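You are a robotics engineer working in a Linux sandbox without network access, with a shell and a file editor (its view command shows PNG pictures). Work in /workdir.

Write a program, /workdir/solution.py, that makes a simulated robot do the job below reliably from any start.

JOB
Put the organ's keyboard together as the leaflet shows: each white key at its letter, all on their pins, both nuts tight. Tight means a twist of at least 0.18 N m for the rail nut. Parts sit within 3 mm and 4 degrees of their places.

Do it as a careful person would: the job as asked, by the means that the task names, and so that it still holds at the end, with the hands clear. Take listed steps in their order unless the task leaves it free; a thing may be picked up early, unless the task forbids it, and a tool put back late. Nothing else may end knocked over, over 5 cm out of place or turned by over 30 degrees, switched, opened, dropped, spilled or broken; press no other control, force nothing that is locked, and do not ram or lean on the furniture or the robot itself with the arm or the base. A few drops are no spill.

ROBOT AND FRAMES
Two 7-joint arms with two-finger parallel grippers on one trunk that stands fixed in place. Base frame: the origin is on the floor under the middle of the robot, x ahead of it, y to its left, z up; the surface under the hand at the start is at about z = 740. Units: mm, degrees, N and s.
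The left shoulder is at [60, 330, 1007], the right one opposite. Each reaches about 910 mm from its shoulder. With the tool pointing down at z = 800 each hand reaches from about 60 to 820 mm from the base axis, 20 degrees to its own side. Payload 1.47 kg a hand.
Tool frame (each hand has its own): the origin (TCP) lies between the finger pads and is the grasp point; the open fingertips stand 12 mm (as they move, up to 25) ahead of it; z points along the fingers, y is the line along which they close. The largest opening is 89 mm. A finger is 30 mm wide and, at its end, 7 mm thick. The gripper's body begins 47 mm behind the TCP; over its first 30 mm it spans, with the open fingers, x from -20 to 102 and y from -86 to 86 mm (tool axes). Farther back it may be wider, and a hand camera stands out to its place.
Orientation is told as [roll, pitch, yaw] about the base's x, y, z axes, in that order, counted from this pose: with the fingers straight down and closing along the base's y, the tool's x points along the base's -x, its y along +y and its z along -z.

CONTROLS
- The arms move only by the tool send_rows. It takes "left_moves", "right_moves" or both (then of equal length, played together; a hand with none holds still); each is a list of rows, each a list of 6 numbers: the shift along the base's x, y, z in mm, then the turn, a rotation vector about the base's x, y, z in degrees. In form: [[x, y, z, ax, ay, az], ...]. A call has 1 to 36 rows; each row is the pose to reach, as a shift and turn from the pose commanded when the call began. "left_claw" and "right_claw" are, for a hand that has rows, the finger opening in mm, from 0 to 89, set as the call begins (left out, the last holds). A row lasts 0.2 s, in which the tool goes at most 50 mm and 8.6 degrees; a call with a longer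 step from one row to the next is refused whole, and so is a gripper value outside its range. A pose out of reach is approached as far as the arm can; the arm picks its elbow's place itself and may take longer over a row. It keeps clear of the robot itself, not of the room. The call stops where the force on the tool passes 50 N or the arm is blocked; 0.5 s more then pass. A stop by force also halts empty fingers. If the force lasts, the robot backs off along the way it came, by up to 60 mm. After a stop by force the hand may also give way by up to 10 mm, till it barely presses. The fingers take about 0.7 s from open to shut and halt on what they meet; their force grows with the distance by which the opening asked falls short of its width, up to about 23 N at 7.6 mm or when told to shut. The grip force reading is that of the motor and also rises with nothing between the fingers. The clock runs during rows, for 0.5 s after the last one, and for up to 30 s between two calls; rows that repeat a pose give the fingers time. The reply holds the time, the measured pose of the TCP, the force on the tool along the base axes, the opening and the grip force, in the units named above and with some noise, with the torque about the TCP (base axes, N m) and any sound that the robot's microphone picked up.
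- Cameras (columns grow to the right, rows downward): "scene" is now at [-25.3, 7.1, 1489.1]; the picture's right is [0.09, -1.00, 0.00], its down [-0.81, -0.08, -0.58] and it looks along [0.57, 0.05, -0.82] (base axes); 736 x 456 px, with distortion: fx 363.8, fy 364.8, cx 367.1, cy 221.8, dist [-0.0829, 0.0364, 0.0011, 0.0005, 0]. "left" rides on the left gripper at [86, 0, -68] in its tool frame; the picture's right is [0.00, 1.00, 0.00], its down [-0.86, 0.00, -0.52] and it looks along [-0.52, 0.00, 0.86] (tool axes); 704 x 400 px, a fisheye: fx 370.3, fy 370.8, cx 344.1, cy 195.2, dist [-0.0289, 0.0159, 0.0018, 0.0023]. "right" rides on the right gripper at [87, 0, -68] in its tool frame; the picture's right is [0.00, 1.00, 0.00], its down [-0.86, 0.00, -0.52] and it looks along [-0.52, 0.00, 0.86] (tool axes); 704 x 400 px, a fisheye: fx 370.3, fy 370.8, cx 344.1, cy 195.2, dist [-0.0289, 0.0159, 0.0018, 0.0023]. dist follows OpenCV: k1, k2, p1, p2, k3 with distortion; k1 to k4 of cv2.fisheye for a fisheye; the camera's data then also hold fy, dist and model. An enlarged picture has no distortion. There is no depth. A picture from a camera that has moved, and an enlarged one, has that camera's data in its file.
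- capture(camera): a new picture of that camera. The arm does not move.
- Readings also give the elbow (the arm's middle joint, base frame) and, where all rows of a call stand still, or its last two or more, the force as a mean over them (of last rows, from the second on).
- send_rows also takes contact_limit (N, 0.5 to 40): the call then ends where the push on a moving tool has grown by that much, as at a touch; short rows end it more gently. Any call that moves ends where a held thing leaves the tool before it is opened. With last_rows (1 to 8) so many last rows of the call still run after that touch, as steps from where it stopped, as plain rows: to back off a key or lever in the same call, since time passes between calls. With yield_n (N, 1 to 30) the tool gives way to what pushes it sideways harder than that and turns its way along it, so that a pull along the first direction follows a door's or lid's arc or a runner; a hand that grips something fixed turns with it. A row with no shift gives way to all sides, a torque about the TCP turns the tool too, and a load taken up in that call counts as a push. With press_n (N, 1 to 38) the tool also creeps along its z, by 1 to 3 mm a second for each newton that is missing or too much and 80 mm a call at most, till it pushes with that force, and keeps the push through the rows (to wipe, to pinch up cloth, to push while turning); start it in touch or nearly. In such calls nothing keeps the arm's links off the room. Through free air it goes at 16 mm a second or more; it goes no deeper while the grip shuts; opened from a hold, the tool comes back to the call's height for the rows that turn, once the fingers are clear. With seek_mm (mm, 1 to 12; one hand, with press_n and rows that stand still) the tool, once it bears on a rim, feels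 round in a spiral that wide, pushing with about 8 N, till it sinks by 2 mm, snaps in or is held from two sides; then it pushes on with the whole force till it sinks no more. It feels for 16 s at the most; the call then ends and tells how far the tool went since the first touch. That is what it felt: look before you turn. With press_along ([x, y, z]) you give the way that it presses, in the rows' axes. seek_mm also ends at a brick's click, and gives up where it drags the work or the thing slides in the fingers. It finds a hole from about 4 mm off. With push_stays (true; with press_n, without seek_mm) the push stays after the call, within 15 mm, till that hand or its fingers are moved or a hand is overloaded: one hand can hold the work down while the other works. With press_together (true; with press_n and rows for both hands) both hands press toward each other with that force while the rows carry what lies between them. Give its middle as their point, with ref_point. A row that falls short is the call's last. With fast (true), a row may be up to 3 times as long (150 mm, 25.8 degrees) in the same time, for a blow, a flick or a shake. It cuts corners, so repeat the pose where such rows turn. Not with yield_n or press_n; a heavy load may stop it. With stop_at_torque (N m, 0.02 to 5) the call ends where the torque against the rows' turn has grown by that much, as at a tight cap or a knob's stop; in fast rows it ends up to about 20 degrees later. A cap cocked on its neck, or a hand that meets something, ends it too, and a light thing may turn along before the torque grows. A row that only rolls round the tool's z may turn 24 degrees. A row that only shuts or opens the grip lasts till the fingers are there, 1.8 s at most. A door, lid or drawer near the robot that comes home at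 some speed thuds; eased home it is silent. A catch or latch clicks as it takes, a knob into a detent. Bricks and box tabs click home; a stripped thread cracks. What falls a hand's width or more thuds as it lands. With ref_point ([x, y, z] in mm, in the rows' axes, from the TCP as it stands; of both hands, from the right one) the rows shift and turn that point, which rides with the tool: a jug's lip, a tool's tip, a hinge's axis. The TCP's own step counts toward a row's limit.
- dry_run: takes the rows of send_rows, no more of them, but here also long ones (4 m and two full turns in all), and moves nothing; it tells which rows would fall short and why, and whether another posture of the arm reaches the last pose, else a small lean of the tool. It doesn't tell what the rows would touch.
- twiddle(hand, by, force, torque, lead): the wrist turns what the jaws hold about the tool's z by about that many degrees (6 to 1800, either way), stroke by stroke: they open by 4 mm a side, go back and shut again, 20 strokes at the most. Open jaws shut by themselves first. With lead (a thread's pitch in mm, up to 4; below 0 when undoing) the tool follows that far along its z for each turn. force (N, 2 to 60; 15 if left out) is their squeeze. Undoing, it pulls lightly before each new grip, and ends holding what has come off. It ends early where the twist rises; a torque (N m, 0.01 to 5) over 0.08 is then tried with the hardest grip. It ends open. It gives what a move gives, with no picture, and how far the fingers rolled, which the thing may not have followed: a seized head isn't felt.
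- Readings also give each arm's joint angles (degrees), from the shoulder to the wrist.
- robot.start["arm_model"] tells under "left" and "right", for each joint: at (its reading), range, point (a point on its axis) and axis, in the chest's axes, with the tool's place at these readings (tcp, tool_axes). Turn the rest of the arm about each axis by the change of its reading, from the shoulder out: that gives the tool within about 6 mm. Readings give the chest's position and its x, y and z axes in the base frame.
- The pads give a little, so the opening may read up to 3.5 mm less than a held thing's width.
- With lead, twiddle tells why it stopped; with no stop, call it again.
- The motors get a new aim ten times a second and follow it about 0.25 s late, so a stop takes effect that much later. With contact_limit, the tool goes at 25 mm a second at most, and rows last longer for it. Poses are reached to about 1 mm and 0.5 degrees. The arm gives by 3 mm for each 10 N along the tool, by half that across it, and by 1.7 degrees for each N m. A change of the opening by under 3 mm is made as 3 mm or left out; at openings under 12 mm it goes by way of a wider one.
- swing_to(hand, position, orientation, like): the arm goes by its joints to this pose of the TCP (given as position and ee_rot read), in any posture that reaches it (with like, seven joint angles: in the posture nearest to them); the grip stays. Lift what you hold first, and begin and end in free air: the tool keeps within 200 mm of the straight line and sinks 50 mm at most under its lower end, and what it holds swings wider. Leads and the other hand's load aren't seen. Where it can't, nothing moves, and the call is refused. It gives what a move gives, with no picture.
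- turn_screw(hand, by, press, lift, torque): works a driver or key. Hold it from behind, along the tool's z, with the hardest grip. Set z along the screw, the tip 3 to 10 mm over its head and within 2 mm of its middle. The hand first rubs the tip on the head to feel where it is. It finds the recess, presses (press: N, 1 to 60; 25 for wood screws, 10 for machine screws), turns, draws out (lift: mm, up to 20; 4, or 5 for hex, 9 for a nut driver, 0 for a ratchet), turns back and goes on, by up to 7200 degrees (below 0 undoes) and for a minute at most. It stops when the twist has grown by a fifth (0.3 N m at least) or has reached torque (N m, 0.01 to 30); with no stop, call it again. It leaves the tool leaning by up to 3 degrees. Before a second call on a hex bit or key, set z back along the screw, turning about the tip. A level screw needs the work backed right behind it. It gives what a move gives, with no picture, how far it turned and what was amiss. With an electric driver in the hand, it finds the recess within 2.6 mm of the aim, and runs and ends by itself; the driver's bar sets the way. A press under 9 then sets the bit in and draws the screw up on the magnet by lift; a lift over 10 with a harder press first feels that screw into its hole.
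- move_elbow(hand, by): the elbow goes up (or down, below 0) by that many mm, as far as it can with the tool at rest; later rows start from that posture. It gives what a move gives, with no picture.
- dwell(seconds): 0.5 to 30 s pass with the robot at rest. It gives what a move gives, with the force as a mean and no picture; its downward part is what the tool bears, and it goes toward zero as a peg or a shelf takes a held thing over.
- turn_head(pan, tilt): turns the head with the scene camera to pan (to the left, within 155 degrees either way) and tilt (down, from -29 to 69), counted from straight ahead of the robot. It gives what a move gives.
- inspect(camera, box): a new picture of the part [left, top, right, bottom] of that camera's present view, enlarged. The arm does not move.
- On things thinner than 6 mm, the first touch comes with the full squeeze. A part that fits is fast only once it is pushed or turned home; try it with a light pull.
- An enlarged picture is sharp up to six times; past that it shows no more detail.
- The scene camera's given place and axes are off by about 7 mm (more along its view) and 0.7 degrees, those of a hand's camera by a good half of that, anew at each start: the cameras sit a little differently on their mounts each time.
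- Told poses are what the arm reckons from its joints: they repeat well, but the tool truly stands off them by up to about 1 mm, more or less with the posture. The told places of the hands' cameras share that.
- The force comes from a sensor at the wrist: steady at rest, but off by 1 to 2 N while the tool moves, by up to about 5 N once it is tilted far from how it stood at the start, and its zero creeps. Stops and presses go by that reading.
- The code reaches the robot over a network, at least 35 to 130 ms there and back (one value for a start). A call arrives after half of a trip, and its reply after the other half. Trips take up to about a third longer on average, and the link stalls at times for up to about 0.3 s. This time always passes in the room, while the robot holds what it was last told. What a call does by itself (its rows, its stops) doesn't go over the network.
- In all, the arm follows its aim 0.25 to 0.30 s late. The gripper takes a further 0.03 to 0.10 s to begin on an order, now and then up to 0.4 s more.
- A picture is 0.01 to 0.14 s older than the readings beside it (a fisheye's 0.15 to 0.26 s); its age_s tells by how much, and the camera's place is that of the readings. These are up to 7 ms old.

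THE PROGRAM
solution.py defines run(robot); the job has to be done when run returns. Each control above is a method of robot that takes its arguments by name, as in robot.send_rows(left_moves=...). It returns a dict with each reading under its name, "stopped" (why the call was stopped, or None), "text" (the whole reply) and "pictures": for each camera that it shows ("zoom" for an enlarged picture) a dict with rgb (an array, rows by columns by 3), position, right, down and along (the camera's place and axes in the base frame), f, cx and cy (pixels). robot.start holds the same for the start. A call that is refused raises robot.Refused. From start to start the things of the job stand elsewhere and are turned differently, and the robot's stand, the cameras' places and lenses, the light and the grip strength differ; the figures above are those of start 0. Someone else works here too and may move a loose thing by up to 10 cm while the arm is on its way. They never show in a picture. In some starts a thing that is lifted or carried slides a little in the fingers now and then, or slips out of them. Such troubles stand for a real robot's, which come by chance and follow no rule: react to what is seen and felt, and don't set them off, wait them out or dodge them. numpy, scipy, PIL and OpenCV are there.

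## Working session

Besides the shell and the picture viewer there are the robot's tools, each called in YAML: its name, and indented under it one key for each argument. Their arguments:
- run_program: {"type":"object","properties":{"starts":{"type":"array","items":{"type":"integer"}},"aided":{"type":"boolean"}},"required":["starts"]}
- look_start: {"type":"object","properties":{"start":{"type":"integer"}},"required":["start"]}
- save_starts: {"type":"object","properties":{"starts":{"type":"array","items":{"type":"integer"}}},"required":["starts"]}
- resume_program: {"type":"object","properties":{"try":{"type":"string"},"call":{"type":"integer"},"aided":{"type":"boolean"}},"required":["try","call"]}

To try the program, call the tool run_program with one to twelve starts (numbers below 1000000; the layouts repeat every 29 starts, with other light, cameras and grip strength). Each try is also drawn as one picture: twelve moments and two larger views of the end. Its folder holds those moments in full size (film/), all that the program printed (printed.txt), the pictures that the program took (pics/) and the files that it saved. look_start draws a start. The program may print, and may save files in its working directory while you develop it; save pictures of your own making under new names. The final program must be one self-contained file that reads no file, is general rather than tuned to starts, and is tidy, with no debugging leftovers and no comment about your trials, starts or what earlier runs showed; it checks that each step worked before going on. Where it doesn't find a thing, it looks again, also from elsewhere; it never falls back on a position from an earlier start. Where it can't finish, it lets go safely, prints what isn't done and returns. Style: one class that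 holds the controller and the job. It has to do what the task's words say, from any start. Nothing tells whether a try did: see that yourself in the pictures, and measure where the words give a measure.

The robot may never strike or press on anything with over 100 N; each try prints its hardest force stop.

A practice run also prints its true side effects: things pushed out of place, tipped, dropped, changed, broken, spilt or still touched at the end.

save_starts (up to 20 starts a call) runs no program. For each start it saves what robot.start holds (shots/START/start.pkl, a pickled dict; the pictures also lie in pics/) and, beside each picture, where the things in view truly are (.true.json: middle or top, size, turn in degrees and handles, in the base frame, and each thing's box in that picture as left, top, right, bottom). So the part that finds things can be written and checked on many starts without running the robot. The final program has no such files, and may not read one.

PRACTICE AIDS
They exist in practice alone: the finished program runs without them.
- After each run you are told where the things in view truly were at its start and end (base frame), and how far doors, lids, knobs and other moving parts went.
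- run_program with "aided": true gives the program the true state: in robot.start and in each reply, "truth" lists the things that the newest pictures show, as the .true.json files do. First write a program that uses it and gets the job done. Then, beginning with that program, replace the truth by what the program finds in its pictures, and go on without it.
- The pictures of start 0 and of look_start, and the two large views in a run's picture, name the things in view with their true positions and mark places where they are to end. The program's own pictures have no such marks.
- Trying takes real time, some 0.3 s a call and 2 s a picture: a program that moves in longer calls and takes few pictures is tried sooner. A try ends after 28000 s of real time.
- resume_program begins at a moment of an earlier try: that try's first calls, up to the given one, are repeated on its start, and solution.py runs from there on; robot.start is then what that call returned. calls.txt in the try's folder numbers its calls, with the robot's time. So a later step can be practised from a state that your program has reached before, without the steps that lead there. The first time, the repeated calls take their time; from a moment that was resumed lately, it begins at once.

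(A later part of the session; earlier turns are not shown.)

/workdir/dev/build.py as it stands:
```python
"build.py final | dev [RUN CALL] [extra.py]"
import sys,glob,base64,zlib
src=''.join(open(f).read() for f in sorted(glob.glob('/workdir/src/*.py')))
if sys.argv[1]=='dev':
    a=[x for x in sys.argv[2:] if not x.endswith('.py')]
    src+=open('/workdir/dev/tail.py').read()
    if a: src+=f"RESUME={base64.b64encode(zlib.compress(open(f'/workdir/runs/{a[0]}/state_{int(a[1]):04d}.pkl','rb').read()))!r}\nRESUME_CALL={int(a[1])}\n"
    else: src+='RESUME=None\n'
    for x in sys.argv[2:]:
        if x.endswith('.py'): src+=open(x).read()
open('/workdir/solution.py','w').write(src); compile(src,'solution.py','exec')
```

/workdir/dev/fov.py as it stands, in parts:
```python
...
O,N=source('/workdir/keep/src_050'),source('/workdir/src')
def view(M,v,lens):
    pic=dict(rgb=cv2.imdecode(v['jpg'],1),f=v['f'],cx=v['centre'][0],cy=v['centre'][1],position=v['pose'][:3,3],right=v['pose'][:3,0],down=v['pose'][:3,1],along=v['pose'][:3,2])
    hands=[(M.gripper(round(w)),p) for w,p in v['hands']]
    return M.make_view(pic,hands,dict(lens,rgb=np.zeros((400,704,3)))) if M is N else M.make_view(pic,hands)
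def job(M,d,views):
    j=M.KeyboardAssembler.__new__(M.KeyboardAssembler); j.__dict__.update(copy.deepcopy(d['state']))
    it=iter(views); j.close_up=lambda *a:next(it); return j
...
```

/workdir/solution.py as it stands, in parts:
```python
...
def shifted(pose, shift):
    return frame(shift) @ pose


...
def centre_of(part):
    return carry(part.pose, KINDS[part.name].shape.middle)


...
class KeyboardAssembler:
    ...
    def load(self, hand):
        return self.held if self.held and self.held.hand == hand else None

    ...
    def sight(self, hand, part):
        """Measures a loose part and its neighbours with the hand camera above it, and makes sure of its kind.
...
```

resume_program:
  try: "053_start117"
  call: 664
  aided: true

```text
start 117: the program ran to its end; ended at 1876 s after 202 calls; force stops 0; side effects: none; picture: runs/054_start117/film.png
truly, at the start (base frame, mm): white organ key middle [495.0, -237.0, 749.0], turned -91.0 degrees; black organ key middle [571.0, 468.0, 754.0], turned -101.0 degrees; white organ key middle [576.0, 387.0, 749.0], turned -90.0 degrees; black organ key middle [680.0, 246.0, 754.0], turned -65.0 degrees; white organ key middle [484.0, 227.0, 749.0], turned -81.0 degrees; white organ key middle [790.0, -335.0, 749.0], turned -85.0 degrees; black organ key middle [556.0, -183.0, 754.0], turned -88.0 degrees; white organ key middle [609.0, 588.0, 749.0], turned -71.0 degrees; black organ key middle [626.0, -311.0, 754.0], turned -74.0 degrees; white organ key middle [460.0, -316.0, 749.0], turned -100.0 degrees; black organ key middle [709.0, -203.0, 754.0], turned 10.0 degrees; white organ key middle [567.0, 339.0, 749.0], turned -89.0 degrees; wide organ key middle [571.0,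 -141.0, 749.0], turned -89.0 degrees; front strip middle [446.0, 144.0, 751.0], turned 172.0 degrees; hold-down rail middle [788.0, 376.0, 746.0], turned -99.0 degrees; rail nut middle [921.0, -260.0, 748.0], turned -76.0 degrees
truly, at the end (base frame, mm): white organ key middle [666.0, 132.0, 771.0], turned -90.0 degrees; black organ key middle [691.0, 94.0, 776.0], turned -90.0 degrees; white organ key middle [666.0, 108.0, 771.0], turned -90.0 degrees; black organ key middle [691.0, 123.0, 776.0], turned -90.0 degrees; white organ key middle [666.0, 85.0, 771.0], turned -90.0 degrees; white organ key middle [666.0, 62.0, 771.0], turned -90.0 degrees; black organ key middle [690.0, 53.0, 776.0], turned -90.0 degrees; white organ key middle [665.0, 38.0, 771.0], turned -90.0 degrees; black organ key middle [690.0, 27.0, 776.0], turned -90.0 degrees; white organ key middle [666.0, 14.0, 771.0], turned -90.0 degrees; black organ key middle [690.0, 0.0, 776.0], turned -90.0 degrees; white organ key middle [666.0, -9.0, 771.0], turned -90.0 degrees; wide organ key middle [665.0, -32.0, 771.0], turned -90.0 degrees; front strip middle [571.0, 50.0, 763.0], turned 90.0 degrees; hold-down rail middle [725.0, 50.0, 788.0], turned 90.0 degrees; rail nut middle [724.0, -62.0, 802.0], turned 35.0 degrees
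```

```bash
cd /workdir; grep -v "swing_to\|move_elbow" runs/054_start117/log.txt | cut -c1-170 | head -70
```

```text
--- right nut (call 664)
[673 t=1386 real=1420] scan: SCAN [ 460. -120.] found nut[463, -122, 754]up[ 1. -0.  0.]0.62 missing []
right nut: the nut part does not lie as it was seen
--- right nut (call 675)
   fit 0675 nut:0.35 nut:0.36
[684 t=1436 real=1491] scan: SCAN [ 463. -122.] found nut[463, -122, 754]up[1. 0. 0.]0.60 missing []
   fit 0686 nut:0.45 nut:0.48
[691 t=1477 real=1525] measure_held: [-0.2 -0.   1.  -0.3  0.7  0.2]
[691 t=1477 real=1525] pick_up: nut right side 1 hold 0 pitch 55 open 34 twist -155 direct False dw 0.4 [15, 57, 4, 63, 13, 111, -162]
   fit 0691 ?:0.67 ?:0.73 ?:0.62 ?:0.45 ?:0.34
[693 t=1484 real=1536] measure_held: [-0.2  0.1  0.2 -0.2 -0.4  0.1]
   fit 0693 ?:0.80
[696 t=1491 real=1545] feel: left 1.0 F [1.2, -0.1, 1.9] stop False
[698 t=1493 real=1547] put_down: PUT [ 460.2 -119.7  749.3]
--- right nut (call 698)
[708 t=1504 real=1574] scan: SCAN [ 460. -120.] found nut[460, -120, 748]0.80 missing []
   fit 0710 nut:0.73
[715 t=1531 real=1599] measure_held: [ 1.  -0.  -0.8 -0.  -0.6  0. ]
[715 t=1531 real=1599] pick_up: nut right side 0 hold 0 pitch 8 open 34 twist 118 direct True dw -0.1 [7, 14, 24, 128, -18, 44, 130]
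   fit 0715 ?:0.76 ?:0.67 ?:0.87
[718 t=1536 real=1609] bed_in: [ 0.2 -0.2  0.5  0.1 -0.1  0.1]
   fit 0718 bed:0.72
[719 t=1536 real=1611] measure_held: [ 0.   0.   0.  -0.   0.2  0. ]
   fit 0719 ?:0.77 ?:0.76 ?:0.77 ?:0.77 ?:0.77
[720 t=1539 real=1614] settle: [ 0.3  0.2 -0.3  0.3  0.2 -0.3]
[722 t=1542 real=1619] feel: left 0.9 F [1.1, 0.0, 0.5] stop False
[723 t=1542 real=1621] measure_held: [ 0.2  0.  -0.   0.  -0.2  0. ]
   fit 0723 ?:0.80
[725 t=1546 real=1624] let_go: [0.6 0.1 1.2 0.6 0.  1.2]
[728 t=1551 real=1629] bed_in: [-0.  -0.7 -0.3  0.  -0.1  0.1]
   fit 0728 bed:0.82
[805 t=1751 real=1898] stroke: shut 0.07 limit 0.19 end -0.11 RESIST 4 of 120
[817 t=1778 real=1937] stroke: shut 0.08 limit 0.17 end -0.11 RESIST p9 of 120
--- left nut (call 818)
[823 t=1788 real=1947] bed_in: [ 0.6  0.6  1.5 -0.1 -0.3 -0. ]
   fit 0823 bed:0.74
[828 t=1797 real=1957] stroke: shut 0.04 limit 0.18 end -0.11 RESIST 7 of 120
[840 t=1824 real=1992] stroke: shut 0.02 limit 0.21 end -0.06 RESIST p11 of 120
--- right nut (call 841)
[846 t=1834 real=2001] bed_in: [ 0.5 -0.7  0.4  0.  -0.1  0. ]
   fit 0846 bed:0.79
[851 t=1843 real=2011] stroke: shut 0.04 limit 0.22 end -0.04 RESIST 10 of 120
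[863 t=1871 real=2046] stroke: shut 0.05 limit 0.20 end -0.01 RESIST p11 of 120
END 866 real=2051
```

```bash
cd /workdir; cat > dev/nutside2.py <<'E'
import sys; sys.path.insert(0,'/workdir/dev')
from fov import *
doubted=[]
for c in ['0675','0686','0697','0708','0719','0730','0741','0754','0767','0780','0792']:
    d=pickle.load(open(f'/workdir/runs/053_start117/view_{c}.pkl','rb')); st=d['state']
    v=view(N,d['views'][0],st['lenses'][d['hand']]); j=job(N,d,[v]); j.doubted=doubted
    part=[p for p in j.loose if p.name=='nut'][0]
    try: j.sight(d['hand'],part); r='accepted %s'%N.centre_of(part)
    except RuntimeError as e: r=str(e)
    # the same view with the nut believed 30 mm away, on bare table: must still be refused
    j=job(N,d,[v]); part=[p for p in j.loose if p.name=='nut'][0]; part.pose=N.shifted(part.pose,(30,0,0)); j.doubted=[N.centre_of(part)]
    try: j.sight(d['hand'],part); r2='ACCEPTED'
    except RuntimeError as e: r2='refused'
    print(c,r,'| absent:',r2)
E
python3 dev/nutside2.py; python3 dev/build.py final; python3 -m pyflakes solution.py 2>&1 | head; wc -l solution.py; tail -5 solution.py; grep -n "open(\|pickle\|truth" solution.py
```

```text
0675 the nut part does not lie as it was seen | absent: refused
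0686 accepted [ 463.2 -121.7  753.1] | absent: refused
0697 accepted [ 463.2 -122.3  755.5] | absent: refused
0708 accepted [ 463.2 -122.1  753.8] | absent: refused
0719 accepted [ 463.3 -121.8  754.8] | absent: refused
0730 accepted [ 463.3 -122.3  754.3] | absent: refused
0741 accepted [ 463.2 -121.9  753.7] | absent: refused
0754 accepted [ 463.2 -121.9  753.9] | absent: refused
0767 accepted [ 463.1 -122.5  753.3] | absent: refused
0780 accepted [ 463.2 -122.1  754. ] | absent: refused
0792 accepted [ 463.2 -122.1  754.7] | absent: refused
python3.13: No module named pyflakes
2018 solution.py
            self.withdraw()


def run(robot):
    KeyboardAssembler(robot).run()
```

run_program:
  starts: [79,81,82,83,84,85,86,87,107,138]
  aided: false

```text
start 79: the program ran to its end; ended at 1640 s after 741 calls; force stops 0; side effects: none; picture: runs/055_start79/film.png
truly, at the start (base frame, mm): white organ key middle [604.0, -133.0, 749.0], turned -82.0 degrees; black organ key middle [381.0, 473.0, 754.0], turned 90.0 degrees; white organ key middle [697.0, 515.0, 749.0], turned -101.0 degrees; black organ key middle [649.0, 375.0, 754.0], turned -88.0 degrees; white organ key middle [412.0, 314.0, 749.0], turned -116.0 degrees; white organ key middle [647.0, -325.0, 749.0], turned -113.0 degrees; black organ key middle [620.0, -86.0, 754.0], turned -88.0 degrees; white organ key middle [633.0, 652.0, 749.0], turned 50.0 degrees; black organ key middle [653.0, -189.0, 754.0], turned -93.0 degrees; white organ key middle [566.0, -237.0, 749.0], turned -92.0 degrees; black organ key middle [773.0, -95.0, 754.0], turned 8.0 degrees; white organ key middle [619.0, 429.0, 749.0], turned -91.0 degrees; wide organ key middle [616.0, -22.0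, 749.0], turned -105.0 degrees; front strip middle [427.0, 77.0, 751.0], turned 72.0 degrees; hold-down rail middle [810.0, 512.0, 746.0], turned -90.0 degrees; rail nut middle [720.0, -141.0, 748.0], turned -93.0 degrees
truly, at the end (base frame, mm): white organ key middle [665.0, 232.0, 771.0], turned -90.0 degrees; black organ key middle [691.0, 153.0, 776.0], turned -90.0 degrees; white organ key middle [666.0, 208.0, 771.0], turned -90.0 degrees; black organ key middle [691.0, 223.0, 776.0], turned -90.0 degrees; white organ key middle [666.0, 185.0, 771.0], turned -90.0 degrees; white organ key middle [665.0, 162.0, 771.0], turned -90.0 degrees; black organ key middle [691.0, 194.0, 776.0], turned -90.0 degrees; white organ key middle [666.0, 138.0, 771.0], turned -90.0 degrees; black organ key middle [691.0, 126.0, 776.0], turned -90.0 degrees; white organ key middle [666.0, 115.0, 771.0], turned -90.0 degrees; black organ key middle [690.0, 99.0, 776.0], turned -90.0 degrees; white organ key middle [665.0, 91.0, 771.0], turned -90.0 degrees; wide organ key middle [666.0, 67.0, 771.0], turned -90.0 degrees; front strip middle [571.0, 149.0, 763.0], turned 90.0 degrees; hold-down rail middle [724.0, 150.0, 788.0], turned -90.0 degrees; rail nut middle [724.0, 262.0, 802.0], turned -144.0 degrees
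black key 5: no hand could get round the black part
black key 5: the black part does not lie in the fingers as it should

start 81: the program ran to its end; ended at 1752 s after 881 calls; force stops 0; side effects: none; picture: runs/055_start81/film.png
truly, at the start (base frame, mm): white organ key middle [619.0, -225.0, 749.0], turned -89.0 degrees; black organ key middle [473.0, 375.0, 754.0], turned -178.0 degrees; white organ key middle [596.0, 388.0, 749.0], turned -88.0 degrees; black organ key middle [626.0, 275.0, 754.0], turned -95.0 degrees; white organ key middle [621.0, 224.0, 749.0], turned -87.0 degrees; white organ key middle [596.0, -417.0, 749.0], turned 105.0 degrees; black organ key middle [620.0, -186.0, 754.0], turned -88.0 degrees; white organ key middle [694.0, 510.0, 749.0], turned -3.0 degrees; black organ key middle [603.0, -275.0, 754.0], turned -92.0 degrees; white organ key middle [588.0, -326.0, 749.0], turned -97.0 degrees; black organ key middle [910.0, -193.0, 754.0], turned -117.0 degrees; white organ key middle [612.0, 335.0, 749.0], turned -99.0 degrees; wide organ key middle [624.0, -149.0, 749.0], turned -90.0 degrees; front strip middle [446.0, 19.0, 751.0], turned 105.0 degrees; hold-down rail middle [780.0, 415.0, 746.0], turned -103.0 degrees; rail nut middle [789.0, -262.0, 748.0], turned 147.0 degrees
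truly, at the end (base frame, mm): white organ key middle [666.0, 132.0, 771.0], turned -90.0 degrees; black organ key middle [691.0, 95.0, 776.0], turned -90.0 degrees; white organ key middle [665.0, 108.0, 771.0], turned -90.0 degrees; black organ key middle [691.0, 123.0, 776.0], turned -90.0 degrees; white organ key middle [666.0, 85.0, 771.0], turned -90.0 degrees; white organ key middle [666.0, 62.0, 771.0], turned -90.0 degrees; black organ key middle [690.0, 53.0, 776.0], turned -90.0 degrees; white organ key middle [666.0, 38.0, 771.0], turned -90.0 degrees; black organ key middle [690.0, 26.0, 776.0], turned -90.0 degrees; white organ key middle [666.0, 14.0, 771.0], turned -90.0 degrees; black organ key middle [690.0, -1.0, 776.0], turned -90.0 degrees; white organ key middle [666.0, -9.0, 771.0], turned -90.0 degrees; wide organ key middle [666.0, -33.0, 771.0], turned -90.0 degrees; front strip middle [571.0, 49.0, 763.0], turned 90.0 degrees; hold-down rail middle [724.0, 50.0, 788.0], turned 90.0 degrees; rail nut middle [724.0, -62.0, 802.0], turned 152.0 degrees
black key 4: the black part does not lie in the fingers as it should
right nut: the nut part slipped out of the fingers

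start 82: the program ran to its end; ended at 2363 s after 978 calls; force stops 0; side effects: none; picture: runs/055_start82/film.png
truly, at the start (base frame, mm): white organ key middle [600.0, -290.0, 749.0], turned -87.0 degrees; black organ key middle [393.0, 334.0, 754.0], turned -120.0 degrees; white organ key middle [689.0, 372.0, 749.0], turned -101.0 degrees; black organ key middle [621.0, 230.0, 754.0], turned -88.0 degrees; white organ key middle [599.0, 189.0, 749.0], turned -94.0 degrees; white organ key middle [564.0, -501.0, 749.0], turned 136.0 degrees; black organ key middle [569.0, -247.0, 754.0], turned -87.0 degrees; white organ key middle [552.0, 525.0, 749.0], turned 143.0 degrees; black organ key middle [596.0, -329.0, 754.0], turned -89.0 degrees; white organ key middle [536.0, -366.0, 749.0], turned -90.0 degrees; black organ key middle [769.0, -245.0, 754.0], turned -158.0 degrees; white organ key middle [562.0, 282.0, 749.0], turned -95.0 degrees; wide organ key middle [638.0, -197.0, 749.0], turned -88.0 degrees; front strip middle [394.0, 53.0, 751.0], turned 140.0 degrees; hold-down rail middle [838.0, 354.0, 746.0], turned 74.0 degrees; rail nut middle [787.0, -372.0, 748.0], turned 132.0 degrees
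truly, at the end (base frame, mm): white organ key middle [665.0, 82.0, 771.0], turned -90.0 degrees; black organ key middle [690.0, 73.0, 776.0], turned -90.0 degrees; white organ key middle [666.0, 58.0, 771.0], turned -90.0 degrees; black organ key middle [691.0, 45.0, 776.0], turned -90.0 degrees; white organ key middle [666.0, 35.0, 771.0], turned -90.0 degrees; white organ key middle [665.0, 12.0, 771.0], turned -90.0 degrees; black organ key middle [691.0, -24.0, 776.0], turned -90.0 degrees; white organ key middle [666.0, -12.0, 771.0], turned -90.0 degrees; black organ key middle [691.0, 3.0, 776.0], turned -90.0 degrees; white organ key middle [666.0, -36.0, 771.0], turned -90.0 degrees; black organ key middle [691.0, -50.0, 776.0], turned -90.0 degrees; white organ key middle [666.0, -59.0, 771.0], turned -90.0 degrees; wide organ key middle [666.0, -82.0, 771.0], turned -90.0 degrees; front strip middle [571.0, 0.0, 763.0], turned 90.0 degrees; hold-down rail middle [724.0, 1.0, 788.0], turned 90.0 degrees; rail nut middle [724.0, -112.0, 802.0], turned 45.0 degrees
key D: the D part slipped out of the fingers
key F: the fingers closed to 0.0 mm, not on the F part
left nut: the nut part slipped out of the fingers
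right nut: the nut part does not lie as it was seen
right nut: the nut does not get tight
right nut: no nut part is in sight
right nut: no nut part is in sight
right nut: no nut part is in sight
right nut: no nut part is in sight
right nut: no nut part is in sight
right nut: no nut part is in sight
right nut: no nut part is in sight
right nut: no nut part is in sight
right nut: no nut part is in sight
right nut: no nut part is in sight
right nut: no nut part is in sight
right nut: no nut part is in sight
right nut: no nut part is in sight
Giving up: the right nut could not be fitted. Not done: right nut, left nut.

start 83: the program ran to its end; ended at 1662 s after 781 calls; force stops 0; side effects: none; picture: runs/055_start83/film.png
truly, at the start (base frame, mm): white organ key middle [408.0, -189.0, 749.0], turned 92.0 degrees; black organ key middle [499.0, 384.0, 754.0], turned -82.0 degrees; white organ key middle [623.0, 342.0, 749.0], turned -90.0 degrees; black organ key middle [558.0, 215.0, 754.0], turned 114.0 degrees; white organ key middle [418.0, 94.0, 749.0], turned 95.0 degrees; white organ key middle [453.0, -447.0, 749.0], turned -65.0 degrees; black organ key middle [620.0, -267.0, 754.0], turned -111.0 degrees; white organ key middle [492.0, 442.0, 749.0], turned 84.0 degrees; black organ key middle [684.0, -369.0, 754.0], turned -100.0 degrees; white organ key middle [479.0, -340.0, 749.0], turned -88.0 degrees; black organ key middle [759.0, -156.0, 754.0], turned -81.0 degrees; white organ key middle [628.0, 289.0, 749.0], turned -88.0 degrees; wide organ key middle [595.0, -190.0, 749.0], turned -90.0 degrees; front strip middle [441.0, -33.0, 751.0], turned 48.0 degrees; hold-down rail middle [804.0, 329.0, 746.0], turned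 -95.0 degrees; rail nut middle [851.0, -311.0, 748.0], turned -127.0 degrees
truly, at the end (base frame, mm): white organ key middle [666.0, 82.0, 771.0], turned -90.0 degrees; black organ key middle [690.0, 72.0, 776.0], turned -90.0 degrees; white organ key middle [666.0, 58.0, 771.0], turned -90.0 degrees; black organ key middle [690.0, 44.0, 776.0], turned -90.0 degrees; white organ key middle [666.0, 35.0, 771.0], turned -90.0 degrees; white organ key middle [665.0, 11.0, 771.0], turned -90.0 degrees; black organ key middle [690.0, -24.0, 776.0], turned -90.0 degrees; white organ key middle [665.0, -12.0, 771.0], turned -90.0 degrees; black organ key middle [691.0, 3.0, 776.0], turned -90.0 degrees; white organ key middle [665.0, -36.0, 771.0], turned -90.0 degrees; black organ key middle [691.0, -51.0, 776.0], turned -90.0 degrees; white organ key middle [666.0, -59.0, 771.0], turned -90.0 degrees; wide organ key middle [665.0, -83.0, 771.0], turned -90.0 degrees; front strip middle [571.0, 0.0, 763.0], turned 90.0 degrees; hold-down rail middle [724.0, -1.0, 788.0], turned 90.0 degrees; rail nut middle [724.0, -112.0, 802.0], turned -145.0 degrees
hold-down rail: no hand could get round the rail part
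left nut: the fingers closed to 0.0 mm, not on the nut part

start 84: the program ran to its end; ended at 1603 s after 755 calls; force stops 0; side effects: none; picture: runs/055_start84/film.png
truly, at the start (base frame, mm): white organ key middle [619.0, -324.0, 749.0], turned -92.0 degrees; black organ key middle [592.0, 346.0, 754.0], turned -92.0 degrees; white organ key middle [592.0, 288.0, 749.0], turned -84.0 degrees; black organ key middle [627.0, 149.0, 754.0], turned 97.0 degrees; white organ key middle [373.0, 121.0, 749.0], turned 94.0 degrees; white organ key middle [605.0, -554.0, 749.0], turned 0.0 degrees; black organ key middle [620.0, -286.0, 754.0], turned -88.0 degrees; white organ key middle [533.0, 470.0, 749.0], turned -150.0 degrees; black organ key middle [621.0, -401.0, 754.0], turned -85.0 degrees; white organ key middle [455.0, -406.0, 749.0], turned -17.0 degrees; black organ key middle [793.0, -216.0, 754.0], turned 167.0 degrees; white organ key middle [569.0, 234.0, 749.0], turned 93.0 degrees; wide organ key middle [608.0, -231.0, 749.0], turned 76.0 degrees; front strip middle [403.0, -56.0, 751.0], turned 45.0 degrees; hold-down rail middle [849.0, 335.0, 746.0], turned -91.0 degrees; rail nut middle [796.0, -328.0, 748.0], turned -101.0 degrees
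truly, at the end (base frame, mm): white organ key middle [666.0, 32.0, 771.0], turned -90.0 degrees; black organ key middle [691.0, 22.0, 776.0], turned -90.0 degrees; white organ key middle [665.0, 9.0, 771.0], turned -90.0 degrees; black organ key middle [691.0, -74.0, 776.0], turned -90.0 degrees; white organ key middle [666.0, -15.0, 771.0], turned -90.0 degrees; white organ key middle [666.0, -39.0, 771.0], turned -90.0 degrees; black organ key middle [691.0, -5.0, 776.0], turned -90.0 degrees; white organ key middle [666.0, -62.0, 771.0], turned -90.0 degrees; black organ key middle [691.0, -47.0, 776.0], turned -90.0 degrees; white organ key middle [665.0, -86.0, 771.0], turned -90.0 degrees; black organ key middle [691.0, -101.0, 776.0], turned -90.0 degrees; white organ key middle [665.0, -109.0, 771.0], turned -90.0 degrees; wide organ key middle [666.0, -132.0, 771.0], turned -90.0 degrees; front strip middle [571.0, -50.0, 763.0], turned 90.0 degrees; hold-down rail middle [725.0, -50.0, 788.0], turned 90.0 degrees; rail nut middle [724.0, -162.0, 802.0], turned -112.0 degrees
hold-down rail: no hand could get round the rail part

start 85: the program ran to its end; ended at 1462 s after 724 calls; force stops 0; side effects: none; picture: runs/055_start85/film.png
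truly, at the start (base frame, mm): white organ key middle [489.0, -278.0, 749.0], turned -96.0 degrees; black organ key middle [623.0, 389.0, 754.0], turned -89.0 degrees; white organ key middle [565.0, 335.0, 749.0], turned -89.0 degrees; black organ key middle [589.0, 242.0, 754.0], turned -91.0 degrees; white organ key middle [521.0, 186.0, 749.0], turned 93.0 degrees; white organ key middle [526.0, -429.0, 749.0], turned -98.0 degrees; black organ key middle [580.0, -217.0, 754.0], turned -99.0 degrees; white organ key middle [631.0, 495.0, 749.0], turned -34.0 degrees; black organ key middle [722.0, -361.0, 754.0], turned -102.0 degrees; white organ key middle [538.0, -369.0, 749.0], turned -92.0 degrees; black organ key middle [695.0, -255.0, 754.0], turned -161.0 degrees; white organ key middle [508.0, 281.0, 749.0], turned -87.0 degrees; wide organ key middle [591.0, -165.0, 749.0], turned 88.0 degrees; front strip middle [421.0, 58.0, 751.0], turned 171.0 degrees; hold-down rail middle [747.0, 307.0, 746.0], turned -94.0 degrees; rail nut middle [842.0, -207.0, 748.0], turned -60.0 degrees
truly, at the end (base frame, mm): white organ key middle [666.0, 82.0, 771.0], turned -90.0 degrees; black organ key middle [690.0, 45.0, 776.0], turned -90.0 degrees; white organ key middle [666.0, 58.0, 771.0], turned -90.0 degrees; black organ key middle [690.0, 73.0, 776.0], turned -90.0 degrees; white organ key middle [665.0, 35.0, 771.0], turned -90.0 degrees; white organ key middle [666.0, 12.0, 771.0], turned -90.0 degrees; black organ key middle [691.0, -23.0, 776.0], turned -90.0 degrees; white organ key middle [665.0, -12.0, 771.0], turned -90.0 degrees; black organ key middle [690.0, 3.0, 776.0], turned -90.0 degrees; white organ key middle [666.0, -36.0, 771.0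], turned -90.0 degrees; black organ key middle [690.0, -50.0, 776.0], turned -90.0 degrees; white organ key middle [666.0, -59.0, 771.0], turned -90.0 degrees; wide organ key middle [666.0, -82.0, 771.0], turned -90.0 degrees; front strip middle [571.0, 0.0, 763.0], turned 90.0 degrees; hold-down rail middle [724.0, -1.0, 788.0], turned 90.0 degrees; rail nut middle [724.0, 112.0, 802.0], turned -57.0 degrees
key C: the fingers closed to 0.0 mm, not on the C part

start 86: the program ran to its end; ended at 1625 s after 817 calls; force stops 0; side effects: none; picture: runs/055_start86/film.png
truly, at the start (base frame, mm): white organ key middle [599.0, -237.0, 749.0], turned -89.0 degrees; black organ key middle [560.0, 459.0, 754.0], turned -93.0 degrees; white organ key middle [596.0, 386.0, 749.0], turned -89.0 degrees; black organ key middle [511.0, 240.0, 754.0], turned -108.0 degrees; white organ key middle [425.0, 135.0, 749.0], turned 92.0 degrees; white organ key middle [632.0, -442.0, 749.0], turned -29.0 degrees; black organ key middle [606.0, -183.0, 754.0], turned -88.0 degrees; white organ key middle [485.0, 576.0, 749.0], turned -44.0 degrees; black organ key middle [502.0, -303.0, 754.0], turned 114.0 degrees; white organ key middle [696.0, -283.0, 749.0], turned -91.0 degrees; black organ key middle [752.0, -198.0, 754.0], turned 144.0 degrees; white organ key middle [546.0, 345.0, 749.0], turned -89.0 degrees; wide organ key middle [596.0, -124.0, 749.0], turned -85.0 degrees; front strip middle [420.0, 36.0, 751.0], turned 18.0 degrees; hold-down rail middle [739.0, 344.0, 746.0], turned -84.0 degrees; rail nut middle [903.0, -266.0, 748.0], turned 174.0 degrees
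truly, at the end (base frame, mm): white organ key middle [665.0, 132.0, 771.0], turned -90.0 degrees; black organ key middle [690.0, 94.0, 776.0], turned -90.0 degrees; white organ key middle [666.0, 108.0, 771.0], turned -90.0 degrees; black organ key middle [689.0, 123.0, 776.0], turned -90.0 degrees; white organ key middle [666.0, 85.0, 771.0], turned -90.0 degrees; white organ key middle [666.0, 61.0, 771.0], turned -90.0 degrees; black organ key middle [691.0, 53.0, 776.0], turned -90.0 degrees; white organ key middle [665.0, 38.0, 771.0], turned -90.0 degrees; black organ key middle [690.0, 26.0, 776.0], turned -90.0 degrees; white organ key middle [666.0, 15.0, 771.0], turned -90.0 degrees; black organ key middle [691.0, -1.0, 776.0], turned -90.0 degrees; white organ key middle [666.0, -9.0, 771.0], turned -90.0 degrees; wide organ key middle [665.0, -32.0, 771.0], turned -90.0 degrees; front strip middle [571.0, 49.0, 763.0], turned 90.0 degrees; hold-down rail middle [724.0, 50.0, 788.0], turned -90.0 degrees; rail nut middle [724.0, -62.0, 802.0], turned -117.0 degrees

start 87: the program ran to its end; ended at 1629 s after 777 calls; force stops 0; side effects: none; picture: runs/055_start87/film.png
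truly, at the start (base frame, mm): white organ key middle [571.0, -332.0, 749.0], turned -99.0 degrees; black organ key middle [610.0, 332.0, 754.0], turned -88.0 degrees; white organ key middle [526.0, 284.0, 749.0], turned -81.0 degrees; black organ key middle [632.0, 181.0, 754.0], turned -91.0 degrees; white organ key middle [549.0, 133.0, 749.0], turned 99.0 degrees; white organ key middle [605.0, -539.0, 749.0], turned 150.0 degrees; black organ key middle [627.0, -281.0, 754.0], turned -87.0 degrees; white organ key middle [667.0, 376.0, 749.0], turned -96.0 degrees; black organ key middle [615.0, -385.0, 754.0], turned -88.0 degrees; white organ key middle [582.0, -424.0, 749.0], turned -87.0 degrees; black organ key middle [813.0, -254.0, 754.0], turned 127.0 degrees; white organ key middle [593.0, 224.0, 749.0], turned 94.0 degrees; wide organ key middle [593.0, -228.0, 749.0], turned 98.0 degrees; front strip middle [380.0, -37.0, 751.0], turned -117.0 degrees; hold-down rail middle [505.0, 439.0, 746.0], turned 4.0 degrees; rail nut middle [829.0, -398.0, 748.0], turned -107.0 degrees
truly, at the end (base frame, mm): white organ key middle [666.0, 33.0, 771.0], turned -90.0 degrees; black organ key middle [691.0, -73.0, 776.0], turned -90.0 degrees; white organ key middle [666.0, 9.0, 771.0], turned -90.0 degrees; black organ key middle [691.0, 23.0, 776.0], turned -90.0 degrees; white organ key middle [665.0, -15.0, 771.0], turned -90.0 degrees; white organ key middle [665.0, -39.0, 771.0], turned -90.0 degrees; black organ key middle [691.0, -5.0, 776.0], turned -90.0 degrees; white organ key middle [665.0, -62.0, 771.0], turned -90.0 degrees; black organ key middle [690.0, -47.0, 776.0], turned -90.0 degrees; white organ key middle [665.0, -86.0, 771.0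], turned -90.0 degrees; black organ key middle [691.0, -100.0, 776.0], turned -90.0 degrees; white organ key middle [666.0, -109.0, 771.0], turned -90.0 degrees; wide organ key middle [665.0, -132.0, 771.0], turned -90.0 degrees; front strip middle [571.0, -50.0, 763.0], turned -90.0 degrees; hold-down rail middle [725.0, -51.0, 788.0], turned 90.0 degrees; rail nut middle [724.0, -162.0, 802.0], turned -114.0 degrees
hold-down rail: the fingers closed to 0.0 mm, not on the rail part

start 107: the program ran to its end; ended at 1730 s after 790 calls; force stops 0; side effects: none; picture: runs/055_start107/film.png
truly, at the start (base frame, mm): white organ key middle [626.0, -180.0, 749.0], turned -92.0 degrees; black organ key middle [647.0, 506.0, 754.0], turned -103.0 degrees; white organ key middle [556.0, 445.0, 749.0], turned -92.0 degrees; black organ key middle [582.0, 346.0, 754.0], turned 97.0 degrees; white organ key middle [600.0, 285.0, 749.0], turned -96.0 degrees; white organ key middle [590.0, -441.0, 749.0], turned 112.0 degrees; black organ key middle [565.0, -131.0, 754.0], turned -90.0 degrees; white organ key middle [488.0, 560.0, 749.0], turned -29.0 degrees; black organ key middle [527.0, -229.0, 754.0], turned -94.0 degrees; white organ key middle [584.0, -304.0, 749.0], turned 89.0 degrees; black organ key middle [762.0, -110.0, 754.0], turned -177.0 degrees; white organ key middle [627.0, 388.0, 749.0], turned -87.0 degrees; wide organ key middle [568.0, -85.0, 749.0], turned -91.0 degrees; front strip middle [459.0, 84.0, 751.0], turned -99.0 degrees; hold-down rail middle [816.0, 396.0, 746.0], turned 90.0 degrees; rail nut middle [753.0, -280.0, 748.0], turned 47.0 degrees
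truly, at the end (base frame, mm): white organ key middle [666.0, 182.0, 771.0], turned -90.0 degrees; black organ key middle [691.0, 144.0, 776.0], turned -90.0 degrees; white organ key middle [666.0, 158.0, 771.0], turned -90.0 degrees; black organ key middle [691.0, 76.0, 776.0], turned -90.0 degrees; white organ key middle [666.0, 135.0, 771.0], turned -90.0 degrees; white organ key middle [666.0, 112.0, 771.0], turned -90.0 degrees; black organ key middle [691.0, 173.0, 776.0], turned -90.0 degrees; white organ key middle [665.0, 88.0, 771.0], turned -90.0 degrees; black organ key middle [689.0, 103.0, 776.0], turned -90.0 degrees; white organ key middle [665.0, 65.0, 771.0], turned -90.0 degrees; black organ key middle [691.0, 49.0, 776.0], turned -90.0 degrees; white organ key middle [666.0, 41.0, 771.0], turned -90.0 degrees; wide organ key middle [666.0, 17.0, 771.0], turned -90.0 degrees; front strip middle [571.0, 99.0, 763.0], turned -90.0 degrees; hold-down rail middle [724.0, 101.0, 788.0], turned 90.0 degrees; rail nut middle [724.0, 212.0, 802.0], turned -82.0 degrees
black key 5: no hand could get round the black part
hold-down rail: no hand could get round the rail part

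start 138: the program ran to its end; ended at 1894 s after 962 calls; force stops 0; side effects: none; picture: runs/055_start138/film.png
truly, at the start (base frame, mm): white organ key middle [645.0, -182.0, 749.0], turned -91.0 degrees; black organ key middle [604.0, 503.0, 754.0], turned -64.0 degrees; white organ key middle [552.0, 440.0, 749.0], turned -90.0 degrees; black organ key middle [670.0, 339.0, 754.0], turned -89.0 degrees; white organ key middle [704.0, 299.0, 749.0], turned -87.0 degrees; white organ key middle [472.0, -301.0, 749.0], turned 59.0 degrees; black organ key middle [613.0, -130.0, 754.0], turned -104.0 degrees; white organ key middle [621.0, 642.0, 749.0], turned 56.0 degrees; black organ key middle [645.0, -219.0, 754.0], turned 88.0 degrees; white organ key middle [651.0, -320.0, 749.0], turned -83.0 degrees; black organ key middle [780.0, -135.0, 754.0], turned -26.0 degrees; white organ key middle [661.0, 377.0, 749.0], turned -93.0 degrees; wide organ key middle [585.0, -60.0, 749.0], turned -100.0 degrees; front strip middle [460.0, 135.0, 751.0], turned 170.0 degrees; hold-down rail middle [848.0, 523.0, 746.0], turned -71.0 degrees; rail nut middle [775.0, -281.0, 748.0], turned -77.0 degrees
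truly, at the end (base frame, mm): white organ key middle [715.0, 182.0, 771.0], turned -90.0 degrees; black organ key middle [740.0, 173.0, 776.0], turned -90.0 degrees; white organ key middle [716.0, 158.0, 771.0], turned -90.0 degrees; black organ key middle [741.0, 144.0, 776.0], turned -90.0 degrees; white organ key middle [716.0, 135.0, 771.0], turned -90.0 degrees; white organ key middle [716.0, 112.0, 771.0], turned -90.0 degrees; black organ key middle [741.0, 103.0, 776.0], turned -90.0 degrees; white organ key middle [716.0, 88.0, 771.0], turned -90.0 degrees; black organ key middle [740.0, 50.0, 776.0], turned -90.0 degrees; white organ key middle [716.0, 64.0, 771.0], turned -90.0 degrees; black organ key middle [741.0, 77.0, 776.0], turned -90.0 degrees; white organ key middle [715.0, 41.0, 771.0], turned -90.0 degrees; wide organ key middle [716.0, 17.0, 771.0], turned -90.0 degrees; front strip middle [621.0, 99.0, 763.0], turned 90.0 degrees; hold-down rail middle [775.0, 99.0, 788.0], turned 90.0 degrees; rail nut middle [774.0, 212.0, 802.0], turned 66.0 degrees
key E: a finger landed on something by the E part
key E: the E part slipped out of the fingers
key B: the B part slipped out of the fingers
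black key 3: the black part slipped out of the fingers
hold-down rail: the fingers closed to 0.0 mm, not on the rail part
hold-down rail: the fingers closed to 0.0 mm, not on the rail part
```

```bash
cd /workdir; mkdir -p keep/src_055; cp src/*.py keep/src_055/; cp solution.py keep/solution_055.py; cat runs/055_start82/printed.txt | head; ls runs/055_start82 runs/055_start82/film; ls runs/055_start82/pics | tail -130 | tr '\n' ' '; sed -n 560,900p runs/055_start82/calls.txt | awk '{printf "%s:%s:%s ", $1,$2,substr($4,1,4)} END{print ""}'
```

```text
key D: the D part slipped out of the fingers
key F: the fingers closed to 0.0 mm, not on the F part
left nut: the nut part slipped out of the fingers
right nut: the nut part does not lie as it was seen
right nut: the nut does not get tight
right nut: no nut part is in sight
right nut: no nut part is in sight
right nut: no nut part is in sight
right nut: no nut part is in sight
right nut: no nut part is in sight
runs/055_start82:
calls.txt
film
film.png
pics
printed.txt
solution.py

runs/055_start82/film:
00_0s.png
01_46s.png
02_122s.png
03_198s.png
04_334s.png
05_515s.png
06_798s.png
07_1045s.png
08_1291s.png
09_1511s.png
10_1865s.png
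11_2363s.png
726_zoom.json 726_zoom.png 728_zoom.json 728_zoom.png 730_zoom.json 730_zoom.png 732_zoom.json 732_zoom.png 738_zoom.json 738_zoom.png 740_zoom.json 740_zoom.png 741_zoom.json 741_zoom.png 747_zoom.json 747_zoom.png 751_zoom.json 751_zoom.png 879_zoom.json 879_zoom.png 881_zoom.json 881_zoom.png 883_zoom.json 883_zoom.png 885_zoom.json 885_zoom.png 889_zoom.json 889_zoom.png 890_zoom.json 890_zoom.png 891_zoom.json 891_zoom.png 892_zoom.json 892_zoom.png 893_zoom.json 893_zoom.png 894_zoom.json 894_zoom.png 895_zoom.json 895_zoom.png 898_zoom.json 898_zoom.png 900_zoom.json 900_zoom.png 902_zoom.json 902_zoom.png 904_zoom.json 904_zoom.png 907_zoom.json 907_zoom.png 909_zoom.json 909_zoom.png 911_zoom.json 911_zoom.png 913_zoom.json 913_zoom.png 918_zoom.json 918_zoom.png 920_zoom.json 920_zoom.png 922_zoom.json 922_zoom.png 924_zoom.json 924_zoom.png 929_zoom.json 929_zoom.png 931_zoom.json 931_zoom.png 933_zoom.json 933_zoom.png 935_zoom.json 935_zoom.png 941_zoom.json 941_zoom.png 943_zoom.json 943_zoom.png 945_zoom.json 945_zoom.png 947_zoom.json 947_zoom.png 951_zoom.json 951_zoom.png 952_zoom.json 952_zoom.png 953_zoom.json 953_zoom.png 954_zoom.json 954_zoom.png 955_zoom.json 955_zoom.png 956_zoom.json 956_zoom.png 957_zoom.json 957_zoom.png 960_zoom.json 960_zoom.png 962_zoom.json 962_zoom.png 964_zoom.json 964_zoom.png 966_zoom.json 966_zoom.png 968_zoom.json 968_zoom.png 970_zoom.json 970_zoom.png 972_zoom.json 972_zoom.png 974_zoom.json 974_zoom.png 977_zoom.json 977_zoom.png 979_zoom.json 979_zoom.png 981_zoom.json 981_zoom.png 983_zoom.json 983_zoom.png 988_zoom.json 988_zoom.png 990_zoom.json 990_zoom.png 992_zoom.json 992_zoom.png 994_zoom.json 994_zoom.png 998_zoom.json 998_zoom.png 999_zoom.json 999_zoom.png 560:1120.4:send 561:1125.0:send 562:1126.0:send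 563:1129.9:send 564:1130.9:send 565:1135.5:send 566:1136.5:send 567:1140.3:send 568:1141.3:send 569:1146.0:send 570:1147.2:send 571:1151.0:send 572:1152.0:send 573:1156.6:send 574:1158.0:send 575:1161.8:send 576:1162.9:send 577:1167.5:send 578:1168.5:send 579:1172.3:send 580:1173.3:send 581:1177.9:send 582:1179.3:send 583:1183.2:send 584:1184.1:send 585:1188.8:send 586:1189.8:send 587:1193.7:send 588:1194.8:send 589:1199.5:send 590:1200.5:send 591:1204.2:send 592:1205.2:send 593:1209.8:send 594:1210.8:send 595:1214.8:send 596:1215.8:send 597:1220.3:send 598:1221.8:send 599:1225.5:send 600:1226.5:send 601:1231.2:send 602:1232.6:send 603:1236.4:send 604:1237.4:send 605:1242.0:send 606:1243.0:send 607:1246.9:send 608:1248.1:send 609:1252.7:send 610:1254.1:send 611:1257.9:send 612:1258.9:send 613:1263.6:send 614:1264.6:send 615:1268.4:send 616:1269.4:send 617:1274.0:send 618:1275.0:send 619:1278.8:send 620:1280.0:send 621:1284.6:send 622:1286.0:send 623:1289.8:send 624:1290.8:send 625:1291.7:send 626:1292.7:send 627:1293.7:send 628:1295.1:send 629:1296.8:send 630:1299.5:swin 631:1301.9:swin 632:1304.3:send 633:1304.3:insp 634:1305.2:send 635:1307.9:send 636:1307.9:insp 637:1309.4:send 638:1309.4:insp 639:1310.9:send 640:1311.0:insp 641:1312.5:send 642:1312.5:insp 643:1343.4:move 644:1345.6:send 645:1345.7:insp 646:1346.6:send 647:1348.4:send 648:1351.9:swin 649:1354.0:swin 650:1357.1:send 651:1361.3:send 652:1362.5:send 653:1364.1:send 654:1364.1:insp 655:1366.1:move 656:1371.2:send 657:1371.2:insp 658:1373.3:send 659:1377.5:send 660:1378.5:dwel 661:1379.5:send 662:1380.9:send 663:1382.1:send 664:1383.6:move 665:1384.4:send 666:1388.9:swin 667:1391.2:send 668:1391.2:insp 669:1392.7:send 670:1392.7:insp 671:1394.2:send 672:1394.3:insp 673:1395.8:send 674:1395.8:insp 675:1428.0:send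 676:1428.1:insp 677:1429.8:send 678:1434.0:send 679:1435.4:send 680:1437.0:send 681:1437.1:insp 682:1442.0:send 683:1442.0:insp 684:1442.3:insp 685:1444.0:send 686:1445.0:send 687:1446.0:send 688:1447.0:send 689:1449.4:send 690:1449.5:insp 691:1451.2:send 692:1452.6:send 693:1458.4:send 694:1458.5:insp 695:1463.3:send 696:1464.3:send 697:1468.9:send 698:1469.9:send 699:1473.7:send 700:1474.7:send 701:1479.3:send 702:1480.3:send 703:1484.2:send 704:1485.3:send 705:1489.9:send 706:1490.9:send 707:1494.7:send 708:1495.7:send 709:1500.3:send 710:1501.3:send 711:1505.1:send 712:1506.1:send 713:1510.7:send 714:1511.7:send 715:1515.5:send 716:1516.5:send 717:1521.1:send 718:1522.1:send 719:1525.9:send 720:1526.9:send 721:1531.5:send 722:1532.5:send 723:1536.3:send 724:1537.3:send 725:1541.9:send 726:1542.9:send 727:1546.7:send 728:1547.7:send 729:1552.3:send 730:1553.3:send 731:1557.1:send 732:1558.1:send 733:1562.7:send 734:1563.7:send 735:1567.5:send 736:1568.5:send 737:1573.1:send 738:1574.5:send 739:1578.3:send 740:1579.5:send 741:1584.1:send 742:1585.1:send 743:1588.9:send 744:1589.9:send 745:1594.5:send 746:1595.5:send 747:1599.3:send 748:1600.7:send 749:1605.3:send 750:1606.3:send 751:1610.1:send 752:1611.1:send 753:1615.7:send 754:1616.7:send 755:1620.5:send 756:1621.5:send 757:1626.1:send 758:1627.1:send 759:1630.9:send 760:1631.9:send 761:1636.5:send 762:1637.5:send 763:1641.3:send 764:1642.4:send 765:1647.0:send 766:1648.0:send 767:1651.8:send 768:1652.8:send 769:1657.3:send 770:1658.3:send 771:1662.2:send 772:1663.2:send 773:1667.8:send 774:1668.8:send 775:1672.6:send 776:1673.5:send 777:1678.2:send 778:1679.2:send 779:1683.0:send 780:1684.0:send 781:1688.5:send 782:1689.5:send 783:1693.3:send 784:1694.5:send 785:1699.1:send 786:1700.1:send 787:1703.9:send 788:1704.9:send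 789:1709.5:send 790:1710.5:send 791:1714.3:send 792:1715.3:send 793:1719.9:send 794:1720.9:send 795:1724.7:send 796:1725.7:send 797:1730.3:send 798:1731.3:send 799:1735.1:send 800:1736.1:send 801:1740.7:send 802:1742.1:send 803:1745.9:send 804:1746.9:send 805:1751.5:send 806:1752.5:send 807:1756.3:send 808:1757.3:send 809:1761.9:send 810:1762.9:send 811:1766.7:send 812:1767.7:send 813:1772.3:send 814:1773.3:send 815:1777.1:send 816:1778.3:send 817:1781.3:send 818:1781.3:insp 819:1782.9:send 820:1782.9:insp 821:1784.4:send 822:1784.5:insp 823:1785.9:send 824:1786.0:insp 825:1817.3:send 826:1820.1:swin 827:1821.1:turn 828:1821.2:insp 829:1821.2:insp 830:1821.3:insp 831:1821.4:insp 832:1821.4:insp 833:1821.5:insp 834:1821.5:insp 835:1824.6:swin 836:1826.6:send 837:1826.6:insp 838:1828.2:send 839:1828.2:insp 840:1829.7:send 841:1829.8:insp 842:1831.2:send 843:1831.3:insp 844:1864.7:send 845:1864.8:insp 846:1866.2:send 847:1866.3:insp 848:1867.7:send 849:1867.8:insp 850:1869.3:send 851:1869.3:insp 852:1900.8:send 853:1903.5:swin 854:1905.2:swin 855:1907.2:send 856:1907.2:insp 857:1909.5:send 858:1909.6:insp 859:1911.0:send 860:1911.1:insp 861:1912.6:send 862:1912.6:insp 863:1943.8:send 864:1946.6:swin 865:1948.9:swin 866:1950.7:send 867:1950.7:insp 868:1952.2:send 869:1952.2:insp 870:1953.7:send 871:1953.7:insp 872:1955.2:send 873:1955.2:insp 874:1987.4:send 875:1990.1:swin 876:1992.7:swin 877:1994.5:send 878:1994.5:insp 879:1996.0:send 880:1996.0:insp 881:1997.5:send 882:1997.5:insp 883:1999.0:send 884:1999.0:insp 885:2031.2:send 886:2033.8:swin 887:2035.1:turn 888:2035.1:insp 889:2035.2:insp 890:2035.2:insp 891:2035.3:insp 892:2035.4:insp 893:2035.4:insp 894:2035.5:insp 895:2039.6:swin 896:2041.4:send 897:2041.5:insp 898:2043.7:send 899:2043.8:insp 900:2045.3:send 
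```

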